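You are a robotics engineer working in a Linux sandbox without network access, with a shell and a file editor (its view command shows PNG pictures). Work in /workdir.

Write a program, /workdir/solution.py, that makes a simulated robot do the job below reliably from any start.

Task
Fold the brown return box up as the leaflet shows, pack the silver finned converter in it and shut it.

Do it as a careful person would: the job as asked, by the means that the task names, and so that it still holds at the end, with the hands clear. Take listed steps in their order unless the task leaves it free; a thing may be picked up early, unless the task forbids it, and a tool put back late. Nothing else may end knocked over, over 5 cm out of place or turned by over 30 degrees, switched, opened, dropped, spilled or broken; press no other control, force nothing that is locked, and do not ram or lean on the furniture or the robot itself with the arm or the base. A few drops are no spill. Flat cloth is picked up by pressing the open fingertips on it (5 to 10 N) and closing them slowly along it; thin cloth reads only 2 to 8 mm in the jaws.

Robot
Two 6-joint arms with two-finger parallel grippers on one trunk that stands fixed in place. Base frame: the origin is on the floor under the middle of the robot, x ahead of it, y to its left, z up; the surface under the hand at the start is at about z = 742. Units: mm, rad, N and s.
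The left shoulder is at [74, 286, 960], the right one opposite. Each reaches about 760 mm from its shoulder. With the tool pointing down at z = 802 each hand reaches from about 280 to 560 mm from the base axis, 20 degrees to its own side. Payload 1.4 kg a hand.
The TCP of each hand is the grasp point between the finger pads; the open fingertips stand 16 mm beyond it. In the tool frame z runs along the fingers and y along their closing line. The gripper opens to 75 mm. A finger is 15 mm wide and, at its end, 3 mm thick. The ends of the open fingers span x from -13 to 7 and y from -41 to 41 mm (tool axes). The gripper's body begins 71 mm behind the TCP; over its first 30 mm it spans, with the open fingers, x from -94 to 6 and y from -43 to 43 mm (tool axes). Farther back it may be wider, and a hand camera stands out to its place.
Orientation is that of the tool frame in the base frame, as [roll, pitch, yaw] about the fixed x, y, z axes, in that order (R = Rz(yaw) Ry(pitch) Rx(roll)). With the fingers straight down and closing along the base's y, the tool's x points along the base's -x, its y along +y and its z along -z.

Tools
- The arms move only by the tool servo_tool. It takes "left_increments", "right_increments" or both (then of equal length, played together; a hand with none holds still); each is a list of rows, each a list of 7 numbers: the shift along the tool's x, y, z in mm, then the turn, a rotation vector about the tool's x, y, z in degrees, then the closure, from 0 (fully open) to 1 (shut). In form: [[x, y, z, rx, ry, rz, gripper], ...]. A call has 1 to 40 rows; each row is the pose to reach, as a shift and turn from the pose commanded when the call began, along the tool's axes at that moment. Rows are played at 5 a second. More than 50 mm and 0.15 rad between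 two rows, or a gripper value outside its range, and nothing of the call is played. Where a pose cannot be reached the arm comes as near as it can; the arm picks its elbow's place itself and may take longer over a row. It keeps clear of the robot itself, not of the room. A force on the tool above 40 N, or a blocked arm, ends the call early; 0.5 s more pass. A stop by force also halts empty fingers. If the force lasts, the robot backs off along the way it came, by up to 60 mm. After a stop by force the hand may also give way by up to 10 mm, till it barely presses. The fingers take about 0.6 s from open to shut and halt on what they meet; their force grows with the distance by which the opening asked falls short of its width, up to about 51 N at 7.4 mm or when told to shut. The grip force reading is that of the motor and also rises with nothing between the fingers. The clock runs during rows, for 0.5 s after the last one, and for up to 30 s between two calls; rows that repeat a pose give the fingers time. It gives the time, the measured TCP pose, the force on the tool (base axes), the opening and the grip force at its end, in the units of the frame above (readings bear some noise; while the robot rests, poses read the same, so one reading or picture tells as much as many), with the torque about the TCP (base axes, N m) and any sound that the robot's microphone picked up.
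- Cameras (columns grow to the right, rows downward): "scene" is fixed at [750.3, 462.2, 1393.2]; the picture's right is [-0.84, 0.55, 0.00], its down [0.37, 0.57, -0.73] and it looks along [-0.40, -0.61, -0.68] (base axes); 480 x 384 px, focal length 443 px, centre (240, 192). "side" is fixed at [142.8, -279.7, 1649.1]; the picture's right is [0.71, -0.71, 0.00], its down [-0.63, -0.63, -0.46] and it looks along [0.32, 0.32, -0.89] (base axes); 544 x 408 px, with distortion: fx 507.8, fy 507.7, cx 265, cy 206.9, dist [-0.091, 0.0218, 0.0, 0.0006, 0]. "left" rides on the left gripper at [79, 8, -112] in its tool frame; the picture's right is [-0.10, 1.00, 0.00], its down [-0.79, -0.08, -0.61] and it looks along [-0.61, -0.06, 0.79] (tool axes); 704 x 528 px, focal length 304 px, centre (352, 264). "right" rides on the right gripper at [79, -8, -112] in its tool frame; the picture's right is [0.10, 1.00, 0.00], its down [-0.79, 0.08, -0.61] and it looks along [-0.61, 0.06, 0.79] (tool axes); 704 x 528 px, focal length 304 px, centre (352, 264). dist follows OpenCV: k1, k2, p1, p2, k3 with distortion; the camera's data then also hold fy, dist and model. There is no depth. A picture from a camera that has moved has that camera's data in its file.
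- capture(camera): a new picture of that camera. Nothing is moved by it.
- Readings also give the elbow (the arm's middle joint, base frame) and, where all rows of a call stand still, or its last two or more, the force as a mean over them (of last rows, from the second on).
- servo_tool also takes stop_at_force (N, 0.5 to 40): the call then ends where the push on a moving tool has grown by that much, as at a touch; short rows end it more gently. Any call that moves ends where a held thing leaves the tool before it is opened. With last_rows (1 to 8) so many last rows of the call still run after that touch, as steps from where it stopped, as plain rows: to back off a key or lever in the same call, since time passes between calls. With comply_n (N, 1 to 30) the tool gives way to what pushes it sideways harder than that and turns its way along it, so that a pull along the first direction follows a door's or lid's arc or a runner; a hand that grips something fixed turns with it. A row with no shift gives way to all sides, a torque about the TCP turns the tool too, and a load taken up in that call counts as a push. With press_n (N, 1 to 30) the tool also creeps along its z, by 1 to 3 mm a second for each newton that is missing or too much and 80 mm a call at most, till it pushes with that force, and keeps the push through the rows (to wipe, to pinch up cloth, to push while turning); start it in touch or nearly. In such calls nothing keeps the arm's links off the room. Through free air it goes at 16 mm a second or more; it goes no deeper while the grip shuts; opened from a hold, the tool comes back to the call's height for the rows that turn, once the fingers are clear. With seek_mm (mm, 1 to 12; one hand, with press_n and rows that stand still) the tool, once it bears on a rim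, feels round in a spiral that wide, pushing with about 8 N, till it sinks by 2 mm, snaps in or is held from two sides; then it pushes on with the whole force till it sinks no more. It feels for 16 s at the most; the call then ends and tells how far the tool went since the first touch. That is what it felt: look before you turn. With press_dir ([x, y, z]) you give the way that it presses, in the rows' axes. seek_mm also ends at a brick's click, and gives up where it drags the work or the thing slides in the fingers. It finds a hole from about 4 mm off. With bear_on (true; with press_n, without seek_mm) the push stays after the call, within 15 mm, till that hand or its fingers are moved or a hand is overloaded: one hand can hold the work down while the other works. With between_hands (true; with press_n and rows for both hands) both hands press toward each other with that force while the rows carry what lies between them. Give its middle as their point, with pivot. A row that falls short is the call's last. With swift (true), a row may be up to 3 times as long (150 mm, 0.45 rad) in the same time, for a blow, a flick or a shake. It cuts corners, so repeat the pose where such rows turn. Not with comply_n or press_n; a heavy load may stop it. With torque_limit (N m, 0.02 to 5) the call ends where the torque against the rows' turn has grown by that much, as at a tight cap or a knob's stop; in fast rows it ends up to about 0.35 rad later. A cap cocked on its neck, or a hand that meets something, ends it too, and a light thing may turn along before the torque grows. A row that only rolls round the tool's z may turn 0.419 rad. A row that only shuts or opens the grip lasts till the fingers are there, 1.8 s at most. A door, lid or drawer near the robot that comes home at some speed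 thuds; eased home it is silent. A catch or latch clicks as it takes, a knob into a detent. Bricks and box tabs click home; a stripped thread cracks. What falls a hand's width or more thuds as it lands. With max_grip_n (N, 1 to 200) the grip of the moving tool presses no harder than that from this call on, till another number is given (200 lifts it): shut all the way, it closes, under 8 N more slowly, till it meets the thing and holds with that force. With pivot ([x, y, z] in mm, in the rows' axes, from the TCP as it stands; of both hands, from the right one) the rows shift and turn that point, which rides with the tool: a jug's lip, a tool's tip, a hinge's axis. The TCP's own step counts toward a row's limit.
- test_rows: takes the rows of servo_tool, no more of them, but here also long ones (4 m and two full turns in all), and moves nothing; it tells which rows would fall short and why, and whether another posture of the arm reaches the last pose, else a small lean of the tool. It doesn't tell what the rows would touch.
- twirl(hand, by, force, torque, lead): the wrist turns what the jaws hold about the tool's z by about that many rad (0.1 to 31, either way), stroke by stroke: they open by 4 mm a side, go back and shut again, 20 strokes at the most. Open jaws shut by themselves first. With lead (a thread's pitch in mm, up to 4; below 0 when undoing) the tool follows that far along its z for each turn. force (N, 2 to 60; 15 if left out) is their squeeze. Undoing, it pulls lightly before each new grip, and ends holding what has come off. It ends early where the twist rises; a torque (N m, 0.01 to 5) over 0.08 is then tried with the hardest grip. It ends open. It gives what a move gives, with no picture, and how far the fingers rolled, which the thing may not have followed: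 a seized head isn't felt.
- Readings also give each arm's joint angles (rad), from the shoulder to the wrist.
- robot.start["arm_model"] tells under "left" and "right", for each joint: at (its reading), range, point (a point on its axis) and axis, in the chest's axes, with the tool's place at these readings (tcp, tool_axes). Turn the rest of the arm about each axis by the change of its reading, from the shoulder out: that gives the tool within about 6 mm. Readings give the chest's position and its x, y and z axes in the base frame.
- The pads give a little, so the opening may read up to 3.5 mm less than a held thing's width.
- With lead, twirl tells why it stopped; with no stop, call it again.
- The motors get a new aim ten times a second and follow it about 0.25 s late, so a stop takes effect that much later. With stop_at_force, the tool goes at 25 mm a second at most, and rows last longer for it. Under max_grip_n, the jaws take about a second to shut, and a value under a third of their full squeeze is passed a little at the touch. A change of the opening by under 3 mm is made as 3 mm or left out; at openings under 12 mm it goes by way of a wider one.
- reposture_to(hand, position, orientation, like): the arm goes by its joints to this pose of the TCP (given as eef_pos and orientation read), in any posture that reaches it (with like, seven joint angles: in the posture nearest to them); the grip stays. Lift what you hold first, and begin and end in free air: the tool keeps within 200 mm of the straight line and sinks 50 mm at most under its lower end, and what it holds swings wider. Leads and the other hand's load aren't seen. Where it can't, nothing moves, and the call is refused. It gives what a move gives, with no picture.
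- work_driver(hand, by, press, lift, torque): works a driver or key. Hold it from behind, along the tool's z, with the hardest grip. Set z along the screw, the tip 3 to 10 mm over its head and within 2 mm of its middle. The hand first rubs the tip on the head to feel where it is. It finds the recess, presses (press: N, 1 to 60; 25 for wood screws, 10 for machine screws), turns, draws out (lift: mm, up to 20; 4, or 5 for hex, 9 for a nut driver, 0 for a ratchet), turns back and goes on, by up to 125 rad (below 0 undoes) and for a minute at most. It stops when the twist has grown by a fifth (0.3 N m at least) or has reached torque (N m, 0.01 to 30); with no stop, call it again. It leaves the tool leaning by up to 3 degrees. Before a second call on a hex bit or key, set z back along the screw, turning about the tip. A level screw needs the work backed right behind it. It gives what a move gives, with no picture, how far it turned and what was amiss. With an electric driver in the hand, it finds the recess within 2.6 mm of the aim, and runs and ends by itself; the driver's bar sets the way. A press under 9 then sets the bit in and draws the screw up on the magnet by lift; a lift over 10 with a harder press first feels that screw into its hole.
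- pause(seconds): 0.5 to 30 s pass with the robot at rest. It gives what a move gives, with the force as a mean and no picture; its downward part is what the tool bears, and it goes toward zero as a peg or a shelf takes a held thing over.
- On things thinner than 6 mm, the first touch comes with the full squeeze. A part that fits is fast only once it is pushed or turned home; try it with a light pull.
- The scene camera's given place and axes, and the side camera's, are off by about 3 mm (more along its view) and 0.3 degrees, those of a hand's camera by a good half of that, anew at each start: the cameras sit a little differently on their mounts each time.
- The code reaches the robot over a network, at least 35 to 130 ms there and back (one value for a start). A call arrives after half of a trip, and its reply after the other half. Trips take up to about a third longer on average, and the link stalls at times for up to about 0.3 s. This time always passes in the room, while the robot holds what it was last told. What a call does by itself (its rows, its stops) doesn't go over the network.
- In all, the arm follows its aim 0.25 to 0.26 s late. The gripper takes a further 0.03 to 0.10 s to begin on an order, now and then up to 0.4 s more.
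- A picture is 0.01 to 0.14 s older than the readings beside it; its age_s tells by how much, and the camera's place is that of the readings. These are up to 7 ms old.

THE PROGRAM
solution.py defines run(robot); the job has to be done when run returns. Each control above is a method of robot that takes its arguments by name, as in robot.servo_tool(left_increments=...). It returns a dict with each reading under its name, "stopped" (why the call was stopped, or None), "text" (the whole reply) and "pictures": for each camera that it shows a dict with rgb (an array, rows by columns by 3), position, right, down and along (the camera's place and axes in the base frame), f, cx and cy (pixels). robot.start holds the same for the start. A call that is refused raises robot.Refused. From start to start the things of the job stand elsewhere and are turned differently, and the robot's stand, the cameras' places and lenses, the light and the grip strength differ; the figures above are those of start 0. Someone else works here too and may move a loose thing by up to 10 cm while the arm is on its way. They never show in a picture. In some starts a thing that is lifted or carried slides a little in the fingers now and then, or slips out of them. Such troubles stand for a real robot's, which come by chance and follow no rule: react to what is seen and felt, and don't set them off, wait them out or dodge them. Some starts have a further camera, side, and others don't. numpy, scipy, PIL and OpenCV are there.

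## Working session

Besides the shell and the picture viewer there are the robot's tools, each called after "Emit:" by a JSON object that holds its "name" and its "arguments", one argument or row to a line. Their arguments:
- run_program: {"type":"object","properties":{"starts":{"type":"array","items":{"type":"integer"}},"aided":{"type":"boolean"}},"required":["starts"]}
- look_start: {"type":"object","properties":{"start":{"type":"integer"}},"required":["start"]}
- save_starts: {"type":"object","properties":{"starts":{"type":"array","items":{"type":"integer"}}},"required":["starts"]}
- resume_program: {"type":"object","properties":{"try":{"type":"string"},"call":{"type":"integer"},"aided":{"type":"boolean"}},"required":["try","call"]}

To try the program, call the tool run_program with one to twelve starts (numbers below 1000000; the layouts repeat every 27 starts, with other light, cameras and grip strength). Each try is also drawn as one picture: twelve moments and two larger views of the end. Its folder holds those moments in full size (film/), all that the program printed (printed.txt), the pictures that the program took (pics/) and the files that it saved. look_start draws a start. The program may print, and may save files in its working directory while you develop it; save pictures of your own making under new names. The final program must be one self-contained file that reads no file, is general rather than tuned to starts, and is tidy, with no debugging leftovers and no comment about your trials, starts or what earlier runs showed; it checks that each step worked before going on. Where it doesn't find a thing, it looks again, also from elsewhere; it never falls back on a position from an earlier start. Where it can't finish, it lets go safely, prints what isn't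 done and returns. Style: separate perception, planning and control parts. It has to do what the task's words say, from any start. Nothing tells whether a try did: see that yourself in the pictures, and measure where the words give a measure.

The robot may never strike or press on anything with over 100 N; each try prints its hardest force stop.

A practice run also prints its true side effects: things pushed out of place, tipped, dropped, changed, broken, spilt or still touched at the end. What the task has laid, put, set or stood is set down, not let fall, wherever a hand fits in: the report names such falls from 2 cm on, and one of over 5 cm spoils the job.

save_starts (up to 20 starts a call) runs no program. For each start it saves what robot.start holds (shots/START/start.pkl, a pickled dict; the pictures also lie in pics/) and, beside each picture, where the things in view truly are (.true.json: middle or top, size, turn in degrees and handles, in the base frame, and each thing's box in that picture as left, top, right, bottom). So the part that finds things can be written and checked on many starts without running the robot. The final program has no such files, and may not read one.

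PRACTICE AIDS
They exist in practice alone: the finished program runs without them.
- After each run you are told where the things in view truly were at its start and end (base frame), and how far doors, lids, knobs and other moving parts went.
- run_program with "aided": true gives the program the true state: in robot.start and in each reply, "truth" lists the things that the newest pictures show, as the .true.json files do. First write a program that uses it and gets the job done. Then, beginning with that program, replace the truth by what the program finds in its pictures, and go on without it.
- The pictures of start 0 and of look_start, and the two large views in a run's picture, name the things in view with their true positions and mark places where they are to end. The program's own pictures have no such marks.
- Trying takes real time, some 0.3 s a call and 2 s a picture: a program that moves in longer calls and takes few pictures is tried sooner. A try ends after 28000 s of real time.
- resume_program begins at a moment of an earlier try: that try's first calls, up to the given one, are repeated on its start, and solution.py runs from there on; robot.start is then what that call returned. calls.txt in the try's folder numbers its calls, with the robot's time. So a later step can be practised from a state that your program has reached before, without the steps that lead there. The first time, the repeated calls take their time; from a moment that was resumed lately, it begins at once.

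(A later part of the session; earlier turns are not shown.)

```bash
cd /workdir; cat src/1_head.py src/2_models.py
```

```text
"""Fold the brown return box, pack the silver finned converter in it and shut it.

The parts of this file, in their order:
  geometry    poses and rotations
  models      the arms' kinematics and the shape of the box
  perception  finding the box, the free strip and the converter in the hand cameras' pictures
  control     moving the soft arms to true poses, with forces fed forward
  planning    where the work is done, and the aims that the fingers go through
  the job     the steps, each checked before the next one begins

Lengths are in mm and forces in N. Angles are in degrees, except those of the joints.
"""
import re
from dataclasses import dataclass, field, replace
from functools import partial

import cv2
import numpy as np
from numpy.linalg import inv, norm
from scipy.ndimage import map_coordinates
from scipy.spatial.transform import Rotation

TABLE = 740.0
HANDS = ("left", "right")
SIDE_OF = {"left": 1, "right": -1}
OTHER = {"left": "right", "right": "left"}
WIDE_OPEN = 75.0
DEG = np.pi / 180


class Trouble(Exception):
    """Something went wrong that a new look and a new attempt may put right."""


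# ------------------------------------------------------------------------------------- geometry

def pose(rotation, position=(0, 0, 0)):
    T = np.eye(4)
    T[:3, :3], T[:3, 3] = rotation, position
    return T


def shift(position):
    return pose(np.eye(3), position)


def rodrigues(axis, radians):
    x, y, z = axis
    K = np.array([[0, -z, y], [z, 0, -x], [-y, x, 0]])
    return np.eye(3) + np.sin(radians) * K + (1 - np.cos(radians)) * K @ K


def rx(angle):
    return rodrigues((1, 0, 0), angle * DEG)


def ry(angle):
    return rodrigues((0, 1, 0), angle * DEG)


def rz(angle):
    return rodrigues((0, 0, 1), angle * DEG)


def cos_sin(angle):
    return np.cos(angle * DEG), np.sin(angle * DEG)


def wrap(angle, period=360):
    return (angle + period / 2) % period - period / 2


def rotation_vector(R):
    w = np.array([R[2, 1] - R[1, 2], R[0, 2] - R[2, 0], R[1, 0] - R[0, 1]]) / 2
    sin, cos = norm(w), (np.trace(R) - 1) / 2
    if cos < -0.9:
        return Rotation.from_matrix(R).as_rotvec()
    return w if sin < 1e-9 else w / sin * np.arctan2(sin, cos)


def nearest_rotation(M):
    U, _, V = np.linalg.svd(M)
    return U @ V


def twist(x):
    """The pose of a shift x[:3] and a rotation vector x[3:]."""
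    return pose(Rotation.from_rotvec(x[3:]).as_matrix(), x[:3])


def apply(T, points):
    return np.asarray(points, float) @ T[:3, :3].T + T[:3, 3]


def pose_gap(A, B):
    """The shift and the rotation vector that take B to A, in base axes."""
    return np.r_[A[:3, 3] - B[:3, 3], rotation_vector(A[:3, :3] @ B[:3, :3].T)]


def on_table(place):
    """The frame of something that lies on the table at a place (x, y, yaw)."""
    return pose(rz(place[2]), (place[0], place[1], TABLE))


def place_of(T):
    return np.array([T[0, 3], T[1, 3], np.arctan2(T[1, 0], T[0, 0]) / DEG])


def near(a, b, distance, angle):
    """Whether two places are within that distance and angle of each other."""
    return norm(np.subtract(a[:2], b[:2])) < distance and abs(wrap(a[2] - b[2])) < angle


def gauss_newton(residuals, x, sigma, noise, rounds=4):
    """Robust least squares with a prior of zero mean and spread sigma; gives x and its information matrix."""
    for _ in range(rounds):
        r = residuals(x)
        J = np.array([(residuals(x + 1e-3 * step) - r) / 1e-3 for step in np.diag(sigma)]).T
        weight = 1 / (noise ** 2 + r ** 2)
        H = J.T @ (J * weight[:, None]) + np.eye(len(x))
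        x = x - sigma * np.linalg.solve(H, J.T @ (weight * r) + x / sigma)
    return x, H / np.outer(sigma, sigma)


# --------------------------------------------------------------------------------------- models

DOWN = np.diag([-1.0, 1.0, -1.0])
FINGERTIPS = shift((0, 0, 16))
MOVING_JOINTS = [0, 1, 3, 4, 5, 6]
LEAST_ELBOW_BEND = 0.2
POSE_WEIGHTS = np.array([1, 1, 1, 200, 200, 200.0])


def read_pose(reply, hand):
    return pose(Rotation.from_euler("xyz", reply[hand + "_orientation"]).as_matrix(), reply[hand + "_eef_pos"])


def camera_pose(picture):
    axes = np.array([picture["right"], picture["down"], picture["along"]]).T
    return pose(nearest_rotation(axes), picture["position"])


def camera_mount(side):
    axes = [[-0.0978 * side, -0.7869, -0.6093], [0.9952, -0.0773 * side, -0.0596 * side], [0, -0.6123, 0.7906]]
    return pose(nearest_rotation(np.array(axes)), (79.05, 7.6 * side, -112.15))


class Chain:
    """An arm's kinematics as the robot itself reckons them."""

    def __init__(self, start, hand):
        model = start["arm_model"][hand]
        chest = pose(np.array(start["chest axes"]).T, start["chest position"])
        self.rest = np.array(model["at"])[MOVING_JOINTS]
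        self.low, self.high = np.array(model["range"])[MOVING_JOINTS].T
        self.low[2] = max(self.low[2], LEAST_ELBOW_BEND)
        self.points = apply(chest, model["point"])[MOVING_JOINTS]
        axes = np.array(model["axis"])[MOVING_JOINTS] @ chest[:3, :3].T
        self.axes = axes / norm(axes, axis=1)[:, None]
        self.tool = chest @ pose(nearest_rotation(np.array(model["tool_axes"]).T), model["tcp"])

    def frames(self, joints):
        """The TCP's pose, and a point on each joint's axis and its direction."""
        R, t, points, axes = np.eye(3), np.zeros(3), [], []
        for point, axis, turn in zip(self.points, self.axes, joints - self.rest):
            points.append(R @ point + t)
            axes.append(R @ axis)
            R = R @ rodrigues(axis, turn)
            t = points[-1] - R @ point
        return pose(R, t) @ self.tool, np.array(points), np.array(axes)

    def tcp(self, joints):
        return self.frames(joints)[0]

    def solve(self, target, joints, margin=-0.1, frames=None):
        """Joint angles near the given ones that reach the target, and how far they fall short of it."""
        low, high = self.low + margin, self.high - margin
        joints = np.clip(joints, low, high)
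        for _ in range(40):
            T, points, axes = (frames or self.frames)(joints)
            gap = pose_gap(target, T) * POSE_WEIGHTS
            if norm(gap) < 0.03:
                break
            J = np.vstack([np.cross(axes, T[:3, 3] - points).T, axes.T]) * POSE_WEIGHTS[:, None]
            step = np.linalg.solve(J.T @ J + 25 * np.eye(6), J.T @ gap)
            blocked = np.where(step > 0, joints >= high, joints <= low)
            if blocked.any():
                J[:, blocked] = 0
                step = np.linalg.solve(J.T @ J + 400 * np.eye(6), J.T @ gap)
                if norm(step) < 1e-4:
                    break
            joints = np.clip(joints + step / max(1, np.abs(step).max() / 0.4), low, high)
        return joints, norm(gap)


class ArmModel:
    """Where a hand's camera and fingertips truly are at given joint readings.

    The errors are, in this order: joint offsets, the pose of the arm's foot, the pose of the camera
    on its mount, joint gains and the lengths of the two long links."""

    SPREAD = np.r_[[3 * DEG] * 6, 8, 8, 4, [0.7 * DEG] * 3, 1.5, 1.5, 3, [0.3 * DEG] * 3, [0.4 * DEG] * 6, 1, 1]
    USUAL = np.array([0.7, 0.7, 1.4, 0.8, 1.5, 0.0])

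    def __init__(self, start, hand):
        self.chain = Chain(start, hand)
        self.mount = camera_mount(SIDE_OF[hand])
        self.errors = np.zeros(len(self.SPREAD))
        self.tips_in_camera = inv(self.mount) @ FINGERTIPS

    def camera_frames(self, joints, errors):
        T, points, axes = self.chain.frames(joints + errors[:6] + errors[18:24] * (joints - self.USUAL))
        links = np.diff(points[1:4], axis=0)
        T[:3, 3] += errors[24:] @ (links / norm(links, axis=1)[:, None])
        foot = shift((400, 0, TABLE)) @ twist(errors[6:12]) @ shift((-400, 0, -TABLE))
        return foot @ T @ self.mount @ twist(errors[12:18]), points, axes

    def camera(self, joints, errors=None):
        return self.camera_frames(joints, self.errors if errors is None else errors)[0]

    def frames(self, joints):
        T, points, axes = self.camera_frames(joints, self.errors)
        return T @ self.tips_in_camera, points, axes

    def tips(self, joints):
        return self.frames(joints)[0]

    def solve(self, target, joints, margin, tolerance=0.5):
        """The joint readings at which the fingertips are at the target, or None."""
        joints, short = self.chain.solve(target, joints, margin, self.frames)
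        return joints if short < tolerance else None

    def posture(self, target, margin, tolerance=0.5):
        """The same, with no regard to where the arm is now."""
        for roll in (0, -1.6, 1.6):
            joints = self.solve(target, np.array([0, 0.9, 1.0, 1.0, 1.57, roll]), margin, tolerance)
            if joints is not None:
                return joints
        return None


# The box's frame: the origin is under the middle of the base, u runs from the front wall to the
# back wall and v to the left. Outlines are those of the flat blank and run anticlockwise.
CARD = 3.0


def flipped(outline):
    return [(u, -v) for u, v in outline[::-1]]


def mirrored(half):
    return half + flipped(half)


SIDE = [(45.7, 81.5), (45.7, 119.5), (-45.7, 119.5), (-45.7, 81.5)]
FRONT_EAR = [(-45.7, 84.5), (-45.7, 117.5), (-74, 117.5), (-94, 107.5), (-94, 84.5)]
BACK_EAR = [(91.5, 84.5), (91.5, 107.5), (71.3, 117.5), (45.7, 117.5), (45.7, 84.5)]
WING = [(168.7, 77), (157.3, 107), (127, 107), (113.9, 100.6), (104.7, 94.3), (98.6, 88.3), (95.2, 83.3), (93.5, 77)]
SLOT = [(-39.7, 26.6), (-44, 26.6), (-44, 62.6), (-39.7, 62.6)]
# name: the panel it hangs on, a point on the crease, the crease's axis (folding inward is positive), outline
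PANELS = {
    "base": (None, None, None, mirrored([(49, 81.5), (-49, 81.5)])),
    "left side": ("base", (0, 81.5), (1, 0), SIDE),
    "right side": ("base", (0, -81.5), (-1, 0), flipped(SIDE)),
    "left front ear": ("left side", (-45.7, 0), (0, 1), FRONT_EAR),
    "right front ear": ("right side", (-45.7, 0), (0, 1), flipped(FRONT_EAR)),
    "left back ear": ("left side", (45.7, 0), (0, -1), BACK_EAR),
    "right back ear": ("right side", (45.7, 0), (0, -1), flipped(BACK_EAR)),
    "front wall": ("base", (-49, 0), (0, 1), mirrored([(-49, 81.5), (-54, 83), (-87, 83)])),
    "wall top": ("front wall", (-87, 0), (0, 1), mirrored([(-87, 78.5), (-94, 78.5)])),
    "inner wall": ("wall top", (-94, 0), (0, 1),
                   mirrored([(-94, 78.5), (-129, 75.6), (-129, 62), (-132, 60), (-132, 29), (-129, 27)])),
    "back wall": ("base", (49, 0), (0, -1), mirrored([(87, 81.5), (49, 81.5)])),
    "lid": ("back wall", (87, 0), (0, -1),
            mirrored([(175.5, 78), (168.7, 78), (168.7, 77), (93.5, 77), (93.5, 78), (87, 78)])),
    "left wing": ("lid", (0, 77), (1, 0), WING),
    "right wing": ("lid", (0, -77), (-1, 0), flipped(WING)),
    "flap": ("lid", (175, 0), (0, -1), mirrored([(205, 60.5), (175, 72.5)])),
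}
OUTLINES = {name: np.array(panel[3], np.float32) for name, panel in PANELS.items()}


def at_height(points, z):
    return np.c_[points, np.full(len(points), z)]


@dataclass(frozen=True)
class Box:
    """Where the box lies, as (x, y, yaw), and how far each panel is folded on its crease."""

    place: np.ndarray
    angles: dict = field(default_factory=lambda: dict.fromkeys(PANELS, 0.0))

    @property
    def frame(self):
        return on_table(self.place)

    def at(self, place):
        return replace(self, place=np.array(place, float))

    def folded(self, angles):
        return replace(self, angles={**self.angles, **angles})

    def panels(self):
        """For each panel, the pose that takes its points in the flat blank to where they are now."""
        frames = {"base": self.frame}
        for name, (parent, point, axis, _) in list(PANELS.items())[1:]:
            R, hinge = rodrigues((*axis, 0), self.angles[name] * DEG), np.array([*point, CARD / 2])
            frames[name] = frames[parent] @ pose(R, hinge - R @ hinge)
        return frames


def inside(outline, point):
    return cv2.pointPolygonTest(np.float32(outline), (float(point[0]), float(point[1])), False) >= 0


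def blank_edges(spacing=3.0):
    """Points along the free edges of the flat blank, and the directions that lead off the card there."""
    points, normals = [], []
    for outline in [*OUTLINES.values(), np.array(SLOT), np.array(flipped(SLOT))]:
        for a, b in zip(outline, np.roll(outline, -1, 0)):
            length = norm(b - a)
            along = (b - a) / length
            normal = np.array([along[1], -along[0]])
            for point in a + np.arange(2, length - 1.5, spacing)[:, None] * along:
                beyond = [point + 1.5 * normal, point + 3.5 * normal]
                in_slot = inside(SLOT, np.r_[beyond[0][0], abs(beyond[0][1])])
                if in_slot or not any(inside(other, p) for other in OUTLINES.values() for p in beyond):
                    points.append(point)
                    normals.append(normal)
    return np.array(points), at_height(normals, 0)


def panel_points(spacing=12):
    """Points spread evenly over each panel."""
    grid = np.mgrid[-126:205:spacing, -114:120:spacing].reshape(2, -1).T
    return {name: at_height(grid[[inside(outline, p) for p in grid]], CARD / 2) for name, outline in OUTLINES.items()}


EDGE_POINTS, EDGE_NORMALS = blank_edges()
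PANEL_POINTS = panel_points()
```

```bash
cd /workdir; cat src/3_perception.py
```

```text
# ----------------------------------------------------------------------------------- perception

GRIPPER_BODY = np.s_[455:520, 260:440]
CONVERTER = np.array([88.0, 50.0, 24.0])
FIN_PITCH = 6.9
POOR_FIT = 0.15


def blur(image, sigma):
    return cv2.GaussianBlur(np.float32(image), (0, 0), sigma)


def sample(image, pixels, order=1):
    return map_coordinates(image, [pixels[..., 1], pixels[..., 0]], order=order)


class View:
    """A hand camera's picture, sorted by colour. The grey body of the gripper sets the white balance."""

    def __init__(self, picture, hand, joints, camera):
        self.hand, self.joints, self.camera = hand, joints, camera
        self.focal, self.centre = picture["f"], np.array([picture["cx"], picture["cy"]]) - 0.5
        rgb = np.float32(picture["rgb"]) + 1
        grey = rgb[GRIPPER_BODY].mean((0, 1))
        self.rgb = rgb * (grey.mean() / grey)
        self.height, self.width = rgb.shape[:2]
        red, green, blue = np.log(blur(self.rgb, 1.2)).transpose(2, 0, 1)
        warmth, greenness, light = red - blue, green - (red + blue) / 2, np.exp(green)
        mat = (np.abs(warmth) < 0.15) & (greenness > 0.04) & (light > 1.5 * grey.mean())
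        light /= np.percentile(light[mat], 70) if mat.sum() > 2000 else 3.8 * grey.mean()
        neutral = (np.abs(warmth) < 0.2) & (greenness < 0.04)
        dark = (warmth < 0.25) & (light < 0.42) & ~mat
        _, blobs = cv2.connectedComponents(cv2.morphologyEx(np.uint8(dark), cv2.MORPH_OPEN, np.ones((3, 3))))
        own = (blobs == np.bincount(blobs[GRIPPER_BODY].ravel()).argmax()) & dark
        self.seen = cv2.dilate(np.uint8(own), np.ones((7, 7))) == 0
        self.mat = mat & self.seen
        self.grey = neutral & self.seen
        self.card = (warmth > 0.39) & (warmth < 0.85) & (np.abs(greenness - 0.05) < 0.08) & (light > 0.08)
        self.bare = self.mat | (self.seen & (warmth < 0.2) & (light > 0.55))
        self.evidence = np.float32(self.card) - np.float32(self.bare)

    def pixels(self, points):
        """Where points given in the camera's frame show."""
        return points[..., :2] / np.maximum(points[..., 2:], 1.0) * self.focal + self.centre

    def project(self, points):
        return self.pixels(apply(inv(self.camera), points))

    def silhouette(self, box):
        mask = np.zeros((self.height, self.width), np.uint8)
        to_camera = inv(self.camera)
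        for name, frame in box.panels().items():
            corners = apply(to_camera @ frame, np.vstack([at_height(OUTLINES[name], z) for z in (0, CARD)]))
            if corners[:, 2].min() > 20:
                cv2.fillConvexPoly(mask, cv2.convexHull(np.int32(np.round(self.pixels(corners) * 16))), 1, shift=4)
        return mask

    def agreement(self, box):
        """The pixels of card, less those of bare ground, that the box would cover."""
        mask = self.silhouette(box)
        return cv2.mean(self.evidence, mask)[0] * cv2.countNonZero(mask)

    def top_view(self, image, centre, half, scale, z, yaw=0):
        """The image laid onto the level z round a centre; columns run along the yaw, `scale` mm apart."""
        plane = inv(self.camera) @ pose(rz(yaw), (*centre[:2], z))
        lens = np.array([[self.focal, 0, self.centre[0]], [0, self.focal, self.centre[1]], [0, 0, 1]])
        H = lens @ plane[:3, [0, 1, 3]] @ [[scale, 0, -half], [0, scale, -half], [0, 0, 1]]
        size = int(2 * half / scale) + 1
        laid = cv2.warpPerspective(np.float32(image), H, (size, size), flags=cv2.INTER_LINEAR | cv2.WARP_INVERSE_MAP)
        steps = np.arange(size)
        return laid * (H[2, 0] * steps + H[2, 1] * steps[:, None] + H[2, 2] > 20)


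def search_box(views, box, distance, angle):
    """The best place for the box, folded as it is, within that distance and angle of where it was."""
    frames = box.at((0, 0, 0)).panels()
    points = np.vstack([apply(frames[name], spread[::2]) for name, spread in PANEL_POINTS.items()])
    offsets = at_height(box.place[:2] + np.mgrid[-distance:distance + 1:10, -distance:distance + 1:10].reshape(2, -1).T, 0)
    images = [np.pad(blur(view.evidence, 2), 1) for view in views]
    candidates = []
    for yaw in box.place[2] + np.arange(-angle, angle + 1, 6):
        scores = 0
        for view, image in zip(views, images):
            local = np.float32(apply(inv(view.camera), points @ rz(yaw).T)) + np.float32(offsets @ view.camera[:3, :3])[:, None]
            pixels = np.clip(view.pixels(local) + 1.5, 0, (view.width + 1, view.height + 1)).astype(int)
            scores = scores + image[pixels[..., 1], pixels[..., 0]].sum(1)
        candidates.append((scores.max(), (*offsets[scores.argmax(), :2], wrap(yaw))))
    fits = [fit_box(views, box.at(place), steps=(6, 3)) for _, place in sorted(candidates)[-4:]]
    return min(fits, key=lambda fit: misfit(views, fit))


def fit_box(views, box, ranges=None, steps=(6, 3, 1.5, 0.7, 0.3)):
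    """Refine the box's place, and the angles of the panels that `ranges` gives a range for."""
    ranges, expected = ranges or {}, box.angles

    def score(candidate):
        departure = sum(abs(candidate.angles[name] - expected[name]) for name in ranges)
        return sum(view.agreement(candidate) for view in views) - 1.5 * departure

    for step in steps:
        if step >= 3:
            for name, (low, high) in ranges.items():
                box = max([box] + [box.folded({name: a}) for a in np.arange(low, high + 1, 6.0)], key=score)
        best, improved = score(box), True
        while improved:
            improved = False
            for change in (step, -step):
                moves = [lambda b, d=d: b.at(b.place + change * d) for d in np.diag([1, 1, 0.5])]
                moves += [lambda b, n=name: b.folded({n: np.clip(b.angles[n] + 1.5 * change, *ranges[n])}) for name in ranges]
                for move in moves:
                    candidate = move(box)
                    value = score(candidate)
                    if value > best:
                        box, best, improved = candidate, value, True
    return box


def misfit(views, box):
    """Bare ground within the box's outline and card just outside it, as a share of the card within."""
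    wrong = right = 0
    for view in views:
        mask = view.silhouette(box)
        core, rim, around = cv2.erode(mask, np.ones((3, 3))), cv2.dilate(mask, np.ones((3, 3))), cv2.dilate(mask, np.ones((25, 25)))
        wrong += view.bare[core > 0].sum() + view.card[around > rim].sum()
        right += view.card[mask > 0].sum()
    return (wrong + 100) / (right + 1)


def blank_in_camera(view, box):
    """The flat blank's full pose in the camera's frame from its edges, with the information matrix, or None."""
    rgb = blur(view.rgb, 0.7)
    red, green, blue = np.median(rgb[view.card & (view.silhouette(box) > 0)], axis=0)
    off_card = rgb[..., 1] + rgb[..., 2] - (green + blue) / red * rgb[..., 0]
    card, mat = np.float32(view.card), np.float32(view.mat)
    guess, x = inv(view.camera) @ box.frame, np.zeros(6)
    for reach in (20, 12, 6, 3, 3):
        T = twist(x) @ guess
        cut_face_shows = ((inv(T)[:3, 3] - at_height(EDGE_POINTS, 0)) * EDGE_NORMALS).sum(1) > 0
        points = np.c_[EDGE_POINTS, np.where(cut_face_shows, 0, CARD)]
        pixels = view.pixels(apply(T, points))
        along = view.pixels(apply(T, points + np.cross((0, 0, 1), EDGE_NORMALS))) - pixels
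        along /= norm(along, axis=1)[:, None] + 1e-9
        across = np.c_[-along[:, 1], along[:, 0]]
        offsets = np.arange(-reach - 8, reach + 8.1, 0.5)
        lines = pixels[:, None] + offsets[:, None] * across[:, None]
        profile = sum(sample(off_card, lines + a * along[:, None]) for a in (-1.2, 0, 1.2)) / 3
        on_card, on_mat, c = sample(card, lines), sample(mat, lines), np.arange(16, len(offsets) - 16)
        border = (np.maximum(on_card[:, c - 7], on_card[:, c - 15]) > 0.5) & (np.maximum(on_mat[:, c + 5], on_mat[:, c + 8]) > 0.5)
        strength = (profile[:, c + 3] - profile[:, c - 3]) * border * np.exp(-0.5 * (offsets[c] / reach) ** 2)
        found = (strength.max(1) > 0.07 * red) & (np.abs(pixels - view.centre) < view.centre - 8).all(1)
        if found.sum() < 70:
            return None
        window = c[strength.argmax(1)][:, None] + np.arange(-4, 5)
        slope = np.maximum(np.take_along_axis(profile, window + 1, 1) - np.take_along_axis(profile, window - 1, 1), 0) ** 2 + 1e-6
        edges = pixels + ((slope * offsets[window]).sum(1) / slope.sum(1) + 0.15)[:, None] * across

        def residuals(x):
            return ((view.pixels(apply(twist(x) @ guess, points)) - edges) * across).sum(1)[found]

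        x, information = gauss_newton(residuals, x, np.r_[[25] * 3, [0.1] * 3], max(reach / 4, 0.7))
    return (twist(x) @ guess, information) if np.median(np.abs(residuals(x))) < 0.4 else None


def calibrate(models, sightings, place):
    """Fit both arms' errors to sightings (view, blank's pose in the camera, information) of the blank at rest.

    Gives the errors, the blank's place and how far each sighting is off, in units of its own uncertainty."""
    n = len(ArmModel.SPREAD)
    own = {"left": np.arange(n), "right": np.arange(n, 2 * n)}
    sigma = np.r_[ArmModel.SPREAD, ArmModel.SPREAD, 30, 30, 10]
    floor = np.diag(np.r_[[0.35] * 3, [0.06 * DEG] * 3] ** 2)
    x = np.zeros(len(sigma))

    def gap(x, view, seen):
        camera = models[view.hand].camera(view.joints, x[own[view.hand]])
        return pose_gap(inv(camera) @ on_table(place + x[-3:]) @ inv(seen), np.eye(4))

    for turn in range(6):
        H, gradient, misses = np.eye(len(x)), x / sigma, []
        for view, seen, information in sightings:
            whiten = np.linalg.cholesky(inv(2 * inv(information) + floor)).T
            r, columns = whiten @ gap(x, view, seen), np.r_[own[view.hand], 2 * n:2 * n + 3]
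            J = np.array([(whiten @ gap(x + 1e-3 * step, view, seen) - r) / 1e-3 for step in np.diag(sigma)[columns]]).T
            weight = 1 / (1 + r @ r / 25) if turn > 1 else 1.0
            H[np.ix_(columns, columns)] += weight * J.T @ J
            gradient[columns] += weight * J.T @ r
            misses.append(norm(r))
        x = x - sigma * np.linalg.solve(H, gradient)
    return {hand: x[own[hand]] for hand in HANDS}, place + x[-3:], np.array(misses)


def fingertip_pixel(view, guess):
    """Where the end of an open finger shows against a plain light ground, or None."""
    left, top = np.round(guess).astype(int) - (20, 12)
    patch = cv2.resize(view.rgb[top:top + 26, left:left + 40].mean(-1), None, fx=4, fy=4, interpolation=cv2.INTER_CUBIC)
    dark, light = np.percentile(patch[72:], 8), np.median(patch[:40])
    if light < 1.6 * dark or patch[:16].min() < 0.7 * light:
        return None
    _, blobs, stats, _ = cv2.connectedComponentsWithStats(np.uint8(patch < (dark + light) / 2))
    finger = blobs == 1 + stats[1:, cv2.CC_STAT_AREA].argmax()
    widths = finger.sum(1)
    end = np.argmax(widths >= 10)
    if not 8 < end < 76 or not 22 < widths[end + 16] < 52:
        return None
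    return np.array([left + (np.nonzero(finger[end + 4:end + 20])[1].mean() + 0.5) / 4 - 0.5, top + end / 4 - 0.5])


def tips_in_camera(model, views):
    """The fingertips' pose in the camera's frame, from views with the fingers wide open, or None."""
    ends = apply(inv(model.mount), [(6, -39, 16), (6, 39, 16)])
    rounding = np.array([(-0.8, 0.7), (1.3, 0.7)])
    found = []
    for guess in views[0].pixels(ends):
        pixels = [p for p in (fingertip_pixel(view, guess) for view in views) if p is not None]
        if not pixels:
            return None
        found.append(np.median(pixels, axis=0))
    offset, _ = gauss_newton(lambda t: (views[0].pixels(ends + t) + rounding - found).ravel(), np.zeros(3), np.array([2.0, 2, 4]), 0.5)
    return shift(offset) @ inv(model.mount) @ FINGERTIPS


@dataclass(frozen=True)
class Strip:
    """The borders of the free, green strip of the bench."""

    front: float
    back: float
    right: float
    left: float


def best_run(values):
    """The first and the last index of the stretch with the greatest sum."""
    sums = np.r_[0, np.cumsum(values)]
    end = np.argmax(sums - np.minimum.accumulate(sums))
    return np.array([np.argmin(sums[:end + 1]) - 0.5, end - 0.5])


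def find_strip(views, box):
    half, scale = 450, 5
    green = other = 0
    for view in views:
        clear = view.seen & (cv2.dilate(view.silhouette(box), np.ones((9, 9))) == 0)
        green = green + view.top_view(view.mat & clear, box.place, half, scale, TABLE)
        other = other + view.top_view(~view.mat & clear, box.place, half, scale, TABLE)
    votes = np.sign(green - 0.5 * other)
    middle = half // scale
    rows = best_run(votes[:, middle - 15:middle + 35].sum(1))
    columns = best_run(votes[int(rows[0]) + 5:int(rows[1]) - 5].sum(0))
    return Strip(*(box.place[0] - half + scale * columns), *(box.place[1] - half + scale * rows))


def find_converter(views, centre, distance, floor=TABLE):
    """The place of the converter's finned body within that distance of the centre, or None."""
    score, place = max(converter_match(view, centre, distance, floor) for view in views)
    return np.array(place) if score > 1.8 else None


def converter_match(view, centre, distance, floor):
    """How well the likeliest place in a view matches the converter, and that place.

    It shows as a grey oblong on a ground of another colour, ribbed along its length."""
    scale, half, z = 1.5, distance + 75, floor + CONVERTER[2] / 2
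    light = np.log(view.rgb.mean(-1))
    ribs = np.clip(light - blur(light, 3), -0.15, 0.15) * view.grey
    greyness = np.float32(view.grey) - np.float32(view.seen & ~view.grey)
    steps = np.arange(-half, half + 0.01, scale)
    wave = 2 * np.pi * steps[:, None] / FIN_PITCH
    within = np.hypot(steps, steps[:, None]) < distance

    def mean(image, margin=0.0):
        return cv2.blur(np.float32(image), tuple(int((side + 2 * margin) / scale) | 1 for side in CONVERTER[:2]))

    def match(yaw):
        grey, pattern = (view.top_view(image, centre, half, scale, z, yaw) for image in (greyness, ribs))
        ribbed = np.hypot(mean(pattern * np.cos(wave), -4), mean(pattern * np.sin(wave), -4))
        contrast = mean(grey) - (mean(grey, 16) * 9840 - mean(grey, 6) * 6200) / 3640
        scores = (contrast + 40 * ribbed) * within
        row, column = np.unravel_index(scores.argmax(), scores.shape)
        position = centre[:2] + rz(yaw)[:2, :2] @ (steps[column], steps[row])
        return scores[row, column], (*position, wrap(yaw, 180))

    yaw = max(map(match, range(0, 180, 4)))[1][2]
    return max(map(match, yaw + np.arange(-3, 3.1)))
```

```bash
cd /workdir; cat src/4_control.py
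```

```text
# -------------------------------------------------------------------------------------- control

JOINT_STIFFNESS = np.array([80, 80, 80, 10, 10, 10.0])
LINK_FLEX = 0.06
FULL_GRIP = 200
NEAR_ENOUGH = 45


@dataclass(frozen=True)
class Aim:
    """The fingertips' true pose and opening, and the force that their point `contact` is to put on the work."""

    pose: np.ndarray
    opening: float
    force: np.ndarray = field(default_factory=lambda: np.zeros(3))
    contact: np.ndarray = field(default_factory=lambda: np.zeros(3))

    @property
    def point(self):
        return apply(self.pose, self.contact)

    def moved(self, offset):
        return replace(self, pose=shift(offset) @ self.pose)

    def eased(self, share=0.0):
        return replace(self, force=share * self.force)

    def pushing(self, force):
        return replace(self, force=np.array(force, float))

    def opened(self, opening):
        return replace(self, opening=opening)

    def raised(self, height):
        return self.eased().moved((0, 0, height))

    def drawn_back(self, distance):
        return self.eased().moved(-distance * self.pose[:3, 2])


@dataclass(frozen=True)
class Stroke:
    """Aims to go through in rows of at most `step` mm and `turn` rad, and rows of rest after the last.

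    With `within`, the hand is brought that near to each aim, in so many `tries`, before it goes on."""

    aims: list
    step: float = 30
    rest: int = 1
    turn: float = 0.12
    grip: float = None
    within: float = None
    tries: int = 3


def between(a, b, step, turn):
    gap = pose_gap(b.pose, a.pose)
    count = max(1, int(np.ceil(max(norm(gap[:3]) / step, norm(gap[3:]) / turn))))
    return [Aim(pose(twist(t * gap)[:3, :3] @ a.pose[:3, :3], a.pose[:3, 3] + t * gap[:3]),
                a.opening + t * (b.opening - a.opening), a.force + t * (b.force - a.force), b.contact)
            for t in np.arange(1, count + 1) / count]


class Arm:
    """One arm: its readings, its aim, and the joint command that lies beyond the aim by what the force needs."""

    def __init__(self, start, hand):
        self.hand, self.model = hand, ArmModel(start, hand)
        self.read(start)
        self.aim = Aim(np.eye(4), self.opening)
        self.settle()

    def read(self, reply):
        self.reading, self.opening = read_pose(reply, self.hand), reply[self.hand + "_opening"]
        self.joints = self.model.chain.solve(self.reading, np.array(reply[self.hand + "_joint angles"])[MOVING_JOINTS])[0]

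    def settle(self):
        """Take the measured pose as the commanded one, as the robot does when it stops a call."""
        self.command, self.commanded, self.planned = self.reading, self.joints, self.joints
        self.aim, self.bias = Aim(self.tips(), self.aim.opening), np.zeros(3)

    def recalibrate(self, errors, tips_in_camera):
        self.model.errors = errors
        if tips_in_camera is not None:
            self.model.tips_in_camera = tips_in_camera
        self.aim = replace(self.aim, pose=self.model.tips(self.planned))

    def tips(self):
        return self.model.tips(self.joints - LINK_FLEX * (self.commanded - self.joints))

    def shortfall(self, aim):
        return aim.point - apply(self.tips(), aim.contact)

    def path(self, stroke):
        aims = [replace(self.aim, pose=self.model.tips(self.planned))]
        for aim in stroke.aims:
            aims += between(aims[-1], aim, stroke.step, stroke.turn)
        return aims[1:] + aims[-1:] * stroke.rest

    def swing(self, aim):
        """A path to the aim that is straight in the joints."""
        goal = self.model.posture(aim.pose, 0.03, NEAR_ENOUGH)
        if goal is None:
            raise Trouble(f"the {self.hand} hand cannot reach there")
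        change = goal - self.planned
        return [Aim(self.model.tips(self.planned + t * change), self.aim.opening + t * (aim.opening - self.aim.opening))
                for t in np.linspace(0, 1, int(np.abs(change).max() / 0.1) + 3)[1:]] + [aim] * 2

    def rows(self, path):
        """For each row of the path: its aim, the joints that reach the aim, and the joints to command."""
        chain, planned, before, rows = self.model.chain, self.planned, self.commanded, []
        for aim in path:
            planned = self.model.solve(aim.pose, planned, 0.02, NEAR_ENOUGH)
            if planned is None:
                raise Trouble(f"the {self.hand} hand cannot reach there")
            _, points, axes = chain.frames(planned)
            torque = np.cross(axes, aim.point - points) @ aim.force / 1000
            commanded = np.clip(planned + (1 + LINK_FLEX) * torque / JOINT_STIFFNESS, chain.low + 0.005, chain.high - 0.005)
            gap = pose_gap(chain.tcp(commanded), chain.tcp(before))
            parts = int(max(norm(gap[:3]) / 42, norm(gap[3:]) / 0.13)) + 1
            rows += [(aim, planned, before + (commanded - before) * (k + 1) / parts) for k in range(parts)]
            before = commanded
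        return rows

    def increments(self, rows):
        gaps = [(inv(self.command) @ self.model.chain.tcp(commanded), aim.opening) for aim, _, commanded in rows]
        return [np.r_[T[:3, 3], rotation_vector(T[:3, :3]) / DEG, np.clip(1 - opening / WIDE_OPEN, 0, 1)].tolist() for T, opening in gaps]

    def reached(self, row):
        self.aim, self.planned, self.commanded = row
        self.command = self.model.chain.tcp(self.commanded)


class Slipped(Trouble):
    """What the fingers held has left them."""

    def __init__(self, rest_of_path):
        super().__init__("what the fingers held slipped out")
        self.rest_of_path = rest_of_path


class Rig:
    """Both arms and their cameras."""

    def __init__(self, robot):
        self.robot = robot
        self.arms = {hand: Arm(robot.start, hand) for hand in HANDS}
        self.clicks = 0
        self.adrift = set()

    def read(self, reply):
        for arm in self.arms.values():
            arm.read(reply)
        self.clicks += sum(line.count("click") for line in reply["text"].splitlines() if line.startswith("heard"))

    def play(self, hand, path, grip=None):
        arm = self.arms[hand]
        rows = arm.rows(path)
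        options = {} if grip is None else {"max_grip_n": grip}
        for first in range(0, len(rows), 40):
            batch = rows[first:first + 40]
            try:
                reply = self.robot.servo_tool(**{hand + "_increments": arm.increments(batch)}, **options)
            except self.robot.Refused as refusal:
                raise Trouble(f"the robot refused a move: {refusal}")
            arm.reached(batch[-1])
            self.read(reply)
            if reply["stopped"]:
                for each in self.arms.values():
                    each.settle()
                row = re.search(r"row (\d+).*held thing", reply["stopped"])
                if row:
                    raise Slipped([aim for aim, _, _ in rows[first + int(row[1]) - 1:]])
                raise Trouble(reply["stopped"])
            if "out of reach" in reply["text"]:
                arm.settle()
                self.adrift.add(hand)
                raise Trouble(f"the {hand} hand was kept from its path")

    def play_through(self, hand, path, grip=None):
        """Play the path to its end. Card that gives way in the fingers halts both arms, so both take up their aims again."""
        other = self.arms[OTHER[hand]]
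        for _ in range(5):
            held = other.aim
            try:
                return self.play(hand, path, grip)
            except Slipped as slip:
                path = slip.rest_of_path
                if held.force.any():
                    self.play(other.hand, other.path(Stroke([held.eased(0.5), held])))
        raise Trouble("the card keeps slipping in the fingers")

    def run(self, hand, *strokes):
        arm = self.arms[hand]
        for stroke in strokes:
            if stroke.within is None:
                arm.bias = np.zeros(3)
                self.play_through(hand, arm.path(stroke), stroke.grip)
            else:
                for aim in stroke.aims:
                    self.insist(arm, aim, stroke)

    def insist(self, arm, aim, stroke):
        """What the hand falls short by is added to its command, and kept for the next aim."""
        for _ in range(stroke.tries):
            self.play_through(arm.hand, arm.path(Stroke([aim.moved(arm.bias)], 4, 0, 0.07)))
            shortfall = arm.shortfall(aim)
            if norm(shortfall) < stroke.within:
                return
            arm.bias = arm.bias + 0.8 * shortfall
            arm.bias *= min(1, 35 / norm(arm.bias))

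    def hop(self, hand, aim):
        """Go to the aim through free air."""
        arm = self.arms[hand]
        arm.bias = np.zeros(3)
        if norm(pose_gap(aim.pose, arm.aim.pose) * POSE_WEIGHTS) > 8 or aim.opening != arm.aim.opening:
            self.play_through(hand, arm.swing(aim))

    def regain(self, hand):
        """Give a hand in free air a known command again."""
        arm = self.arms[hand]
        try:
            target = arm.reading
            reply = self.robot.reposture_to(hand=hand, position=target[:3, 3].tolist(),
                                            orientation=Rotation.from_matrix(target[:3, :3]).as_euler("xyz").tolist(),
                                            like=np.insert(arm.joints, 2, 0).tolist())
        except self.robot.Refused:
            return
        arm.settle()
        self.read(reply)
        self.adrift.discard(hand)

    def view(self, hand):
        picture = self.robot.capture(camera=hand)["pictures"][hand]
        model = self.arms[hand].model
        joints = model.chain.solve(camera_pose(picture) @ inv(model.mount), self.arms[hand].joints)[0]
        return View(picture, hand, joints, model.camera(joints))
```

```bash
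cd /workdir; sed -n 1,270p src/5_planning.py
```

```text
# ------------------------------------------------------------------------------------- planning

WORK_CENTRE = np.array([380.0, 80.0, 0.0])
SHELF_FRONT, SHELF_TOP = 165, 850
CONVERTER_WEIGHT = 2.5
HAND_CORNERS = np.array([(x, s * y, z) for s in (1, -1) for x, y, z in
                         [(0, 42, 0), (-94, 50, -66), (-94, 50, -107), (102, 25, -108), (102, 25, -150), (-44, 31, -200)]])


@dataclass(frozen=True)
class Sites:
    """Places on the bench that both hands reach, each turned so that the creases to be folded suit the wrists."""

    sides: np.ndarray
    front: np.ndarray
    right_wing: np.ndarray
    left_wing: np.ndarray
    packing: np.ndarray
    parking: np.ndarray


def choose_sites(strip):
    y_lengthwise = np.clip(92, strip.right + 190, strip.left - 140)
    y = np.clip(62, strip.right + 175, strip.left - 125)
    x_parking = min(strip.back - 62, 560)
    x = min(365, x_parking - 180)
    y_wings = np.clip(-10, strip.right + 110, strip.left - 220)
    places = [(362, y_lengthwise, 0), (x, y, 90), (395, y_wings, 120), (425, y_wings, 92), (x + 5, y, 82),
              (x_parking, strip.right + 47, 0)]
    return Sites(*np.array(places, float))


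def covers(box, place, margin):
    """Whether the flat blank comes within the margin of a place."""
    return norm(apply(box.frame, at_height(EDGE_POINTS, 0))[:, :2] - place[:2], axis=1).min() < margin


def facing(azimuth, tilt):
    """Fingers pointing down and, by the tilt, toward the azimuth, with the camera behind them."""
    return rz(azimuth) @ ry(-tilt) @ DOWN


def spot(frame, point, rotation, opening, force=(0, 0, 0), finger=0, x=0):
    """An aim in a frame's axes, for the pad of one finger (1 or -1) or for the middle between them."""
    contact = np.array([x, finger * opening / 2, 0.0])
    return Aim(frame @ pose(rotation, point - rotation @ contact), opening, frame[:3, :3] @ force, contact)


def lengthwise(box, u, v, z, tilt, opening=0, force=(0, 0), finger=0, skew=0):
    """An aim with the jaws closing along u and the fingers tilted toward +u; the force is along u and z."""
    rotation = rz(skew) @ ry(-tilt) @ rz(-90) @ DOWN
    return spot(box.frame, (u, v, z), rotation, opening, (force[0], 0, force[1]), finger)


def reachable(model, poses, margin=0.06):
    """How many of the poses, from the first on, the hand can go through."""
    joints = model.posture(poses[0], margin)
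    for count, T in enumerate(poses):
        joints = None if joints is None else model.solve(T, joints, margin)
        if joints is None:
            return count
    return len(poses)


def clear_of_shelf(T, margin=20):
    corners = apply(T, HAND_CORNERS)
    return ((corners[:, 0] > SHELF_FRONT + margin) | (corners[:, 2] > SHELF_TOP + margin)).all()


def perch(hand, place, out=165, height=165, opening=0):
    """Where a hand waits beside a place, with its camera looking at it."""
    side = SIDE_OF[hand]
    position = (np.clip(place[0] - 10, 300, 420), place[1] + side * out, TABLE + height)
    return Aim(pose(rx(-side * 20) @ DOWN, position), opening)


def aside(hand, place):
    """Where a hand waits while the other one needs all the room."""
    return Aim(pose(facing(0, 15), (320, place[1] + SIDE_OF[hand] * 300, TABLE + 220)), 0)


def calibration_aims(model, hand, box, count=20):
    """Views of the blank from postures as unlike as may be, in an order that keeps the moves short."""
    random, middle = np.random.default_rng(0), (box.place + WORK_CENTRE) / 2
    outline, found = apply(box.frame, at_height(EDGE_POINTS[::8], 0)), []
    for _ in range(6000):
        x, y, z, heading, tilt, lean, roll = random.uniform((-70, -100, 85, -50, -10, -25, -100), (70, 100, 170, 50, 55, 25, 100))
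        T = pose(rz(heading - SIDE_OF[hand] * 50) @ ry(-tilt) @ rx(lean) @ rz(roll) @ DOWN, (middle[0] + x, middle[1] + y, TABLE + z))
        offsets = apply(T, HAND_CORNERS) - (*box.place[:2], TABLE)
        high_enough = (offsets[:, 2] > np.where(np.abs(offsets[:, 1]) > 170, 150, 80)).all()
        safe = high_enough and offsets[:, 0].max() < 170 and (SIDE_OF[hand] * offsets[:, 1]).min() > -150
        local = apply(inv(T @ inv(FINGERTIPS) @ model.mount), outline)
        sideways, down = (local[:, :2] / np.maximum(local[:, 2:], 1)).T
        in_view = (np.abs(sideways) < 1.05) & (down > -0.78) & ((down < -0.2) | ((down < 0.2) & (np.abs(sideways) > 0.62)))
        if safe and in_view.mean() > 0.55 and clear_of_shelf(T, 45) and len(found) < 6 * count:
            joints = model.posture(T, 0.12)
            if joints is not None:
                found.append((joints * (2, 2, 2, 1, 1, 0.6), Aim(T, WIDE_OPEN)))
    chosen = found[:1]
    while len(chosen) < min(count, len(found)):
        chosen.append(max(found, key=lambda view: min(norm(view[0] - other[0]) for other in chosen)))
    return [aim for _, aim in sorted(chosen, key=lambda view: view[0][5])]


def drag_strokes(models, box, goal):
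    """The hand that slides the flat blank under its fingertips toward the goal, its strokes, and where it gets to."""
    goal = box.at((*goal[:2], box.place[2] + np.clip(wrap(goal[2] - box.place[2]), -45, 45)))
    for u in (0, -30, 30):
        for hand in sorted(HANDS, key=lambda h: -SIDE_OF[h] * box.place[1]):
            heading = np.clip(-SIDE_OF[hand] * 60 + box.place[2], -80, 80) - box.place[2]
            start, end = (spot(b.frame, (u, 0, 3), facing(heading, 0), 70, (0, 0, -15)) for b in (box, goal))
            poses = [start.raised(70).pose, start.pose, end.pose]
            if reachable(models[hand], poses, 0.12) == 3 and all(map(clear_of_shelf, poses)):
                way = end.point - start.point
                pull = 6.3 * way / max(norm(way), 5)
                slide = [start.pushing(start.force + pull / 2), start.pushing(start.force + pull), end.pushing(end.force + pull)]
                return hand, press_strokes(start) + [Stroke(slide, 5, 2, 0.04), Stroke([end], 5, 2), lift_stroke(end)], goal
    raise Trouble("the blank is out of reach")


def press_strokes(aim):
    return [Stroke([aim.raised(67), aim.raised(11)]), Stroke([aim.eased(), aim.pushing(aim.force * (0, 0, 0.5)), aim], 5)]


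def lift_stroke(aim, height=70):
    return Stroke([aim.eased(0.5), aim.eased(), aim.raised(height)], 20, 0)


def hold_on_base(box, hand):
    """The holder also pushes across the base, against the finger that prises the far side."""
    side = SIDE_OF[hand]
    return spot(box.frame, (0, side * 52, 3), facing(-side * 82, 33), 45, (0, -side * 7, -22), x=7)


def hold_on_lid(box, hand):
    side = SIDE_OF[hand]
    return spot(box.frame, (150, side * 72, 3), facing(-side * 70, 33), 40, (0, 0, -15), x=7)


def hold_between_ears(box, hand):
    return lengthwise(box, 34, 12, 5, -44, force=(0, -27))


def hold_on_front_wall(box, hand, force=24):
    return lengthwise(box, -35, -10, 40, 70, force=(0, -force))


def side_strokes(box, hand, firmness):
    """A finger pad prises the side's edge off the bench by friction, if need be, goes under it and sweeps it over."""
    side, width, effort = SIDE_OF[hand], 38, 3.5
    crease, upright = box.frame @ pose(rz(side * 90), (0, side * 81.5, 0)), rz(-side * 90) @ DOWN

    def pad(out, z, force=(0, 0), tilt=4):
        return spot(crease, (out, 0, z), ry(tilt) @ upright, 30, (force[0], 0, force[1]), side)

    def prised(angle, push):
        c, s = cos_sin(angle)
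        lift = min(angle / 14, 1.3) * effort
        return pad((width - 2) * c, width * s, (-push * c - lift * s, -push * s + lift * c + 1.5))

    def swept(angle, load=1.0):
        (c, s), (cd, sd) = cos_sin(angle), cos_sin(max(angle, 60))
        lift = effort * load
        push = lift / np.tan(np.clip(angle + 30, 16, 90) * DEG)
        z = max(1.5 + width * s - 1.5 * c - 8 * sd, 0.5)
        return pad(width * c + 1.5 * s - 8 * cd, z, (-push * c - lift * s, -push * s + lift * c), 30)

    prise = [
        Stroke([pad(48, 70), pad(47, 14)]),
        Stroke([pad(45, 1, (0, -3))], 5),
        Stroke([pad(38, 0, (-2, -3)), pad(37, 0, (-0.4 * firmness, -3)), pad(36, 0, (-0.7 * firmness, -4)), pad(35, 0, (-firmness, -4))], 3),
        Stroke([prised(angle, 0.86 * firmness) for angle in range(0, 37, 3)], 5),
        Stroke([prised(36, 0.4 * firmness), pad(36, 19), pad(48, 16)], 6, 0),
    ]
    return (prise if box.angles[hand + " side"] < 12 else [Stroke([pad(52, 70, tilt=30), pad(50, 16, tilt=30)])]) + [
        Stroke([pad(48, 3, tilt=30), pad(45, 0, (0, -4), 30), pad(34, 0, (-3, -4), 30), pad(32, 0, (-4, -3), 30)], 3),
        Stroke([swept(angle) for angle in (*range(16, 48, 4), *range(48, 149, 10))], 10, 2),
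        Stroke([swept(125, 0), swept(100, 0), pad(10, 43, tilt=30), pad(18, 75, tilt=30)], 12, 0),
    ]


def astride(box, name, angles, point, fingers, camera):
    """The pose of fingertips on both faces of a panel, at a point and along directions of the flat blank."""
    fingers, camera = np.array(fingers, float), np.array(camera, float)
    rotation = np.array([camera, np.cross(fingers, camera), fingers]).T
    return box.folded(angles).panels()[name] @ pose(rotation, (*point, CARD / 2))


def spring_back(angle):
    """Where a crease comes to rest after it has been folded to that angle."""
    return 0.6 * np.sign(angle) * max(abs(angle) - 13, 0)


@dataclass(frozen=True)
class Pinch:
    """Strokes that take a panel by its faces, turn it to `angle` and let it go."""

    take: list
    turn: list
    let_go: list
    angle: float


def plan_pinch(model, grasp, position, now, goal, flips=(1, -1), least_skew=0, opening=36):
    """The pinch that gets farthest toward the goal; grasp(angle, flip) is the fingertips' pose on the panel.

    The open jaws may come onto the panel askew; they turn it as they shut."""
    step, options = 5 * np.sign(goal - now), []
    for flip in flips:
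        for skew in range(least_skew // 5, 11):
            angles = np.r_[np.arange(now + skew * step, goal, step), goal]
            first = Aim(pose(grasp(angles[0], flip)[:3, :3], position), opening)
            count = reachable(model, [first.drawn_back(52).pose] + [grasp(a, flip) for a in angles]) - 1
            if count > 0:
                options.append((round(angles[count - 1] * step), -skew, flip, angles[:count], first))
                break
    if not options:
        raise Trouble("a panel is out of reach")
    _, _, flip, angles, first = max(options, key=lambda option: option[:3])
    rest = spring_back(angles[-1])
    held = [Aim(grasp(a, flip), 0) for a in angles]
    back = [Aim(grasp(a, flip), 0) for a in np.r_[np.arange(angles[-1], rest, -1.4 * step), rest]]
    loose = back[-1].opened(20)
    return Pinch([Stroke([first.drawn_back(52), first.drawn_back(2)], 15), Stroke([held[0].opened(14), held[0]], 8, 2)],
                 [Stroke(held, 8, 2)], [Stroke(back + [loose] * 3 + [loose.drawn_back(55).opened(24)], 12, 0)], angles[-1])


def ear_pinch(model, box, name, goal, wall_angle, lean=0):
    wall, side, end = PANELS[name][0], SIDE_OF[name.split()[0]], 1 if "back" in name else -1
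    c, s = cos_sin(lean)

    def grasp(angle, flip, wall_angle=wall_angle):
        point = (end * (79 + lean / 4.5), side * (98.5 + lean / 4.5))
        return astride(box, name, {wall: wall_angle, name: angle}, point, (end * s, -side * c, 0), (-end * flip * c, -flip * side * s, 0))

    now = box.angles[name]
    return plan_pinch(model, grasp, grasp(now, 1, box.angles[wall])[:3, 3], now, goal)


def wing_pinch(model, box, name):
    side, (c, s) = SIDE_OF[name.split()[0]], cos_sin(25)

    def grasp(angle, flip):
        return astride(box, name, {name: angle}, (144, side * 100), (-c, -side * s, 0), (flip * s, -flip * side * c, 0))

    now = box.angles[name]
    return plan_pinch(model, grasp, grasp(now, 1)[:3, 3], now, 160, (1,), 35 if side > 0 and now < 20 else 0, 44)


def flap_pinch(model, box):
    """The lid is lowered as the flap comes up, which spares the wrist."""
    raised = box.angles["back wall"]

    def grasp(angle, flip):
        angles = {"back wall": np.interp(angle, (0, 40, 100), (raised, raised - 2, 8)), "flap": angle}
        return astride(box, "flap", angles, (188, 40), (-1, 0, 0), (0, flip, 0))

    now = box.angles["flap"]
    return plan_pinch(model, grasp, astride(box, "flap", {}, (188, 40), (-1, 0, 0), (0, 1, 0))[:3, 3], now, 140, (1,))


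def wing_squeeze_strokes(box, name):
    """Open jaws astride the lid sweep the wing down onto it and squeeze the crease; the last stroke lets go."""
    side, lid = SIDE_OF[name.split()[0]], box.panels()["lid"]
    skew, outside, over = (0, -38, 16) if side > 0 else (15, -28, 30)

    def jaws(inward, opening, low=0, back=0, push=0, dip=5):
        rotation = ry(-dip) @ rz(skew) @ np.array([[0, 0, -1], [1, 0, 0], [0, -1, 0]])
        position = np.array([137, side * (77 - inward), low + opening / 2]) - back * rotation[:, 2]
        return Aim(lid @ pose(rotation, position), opening, -side * push * lid[:3, 1])
```

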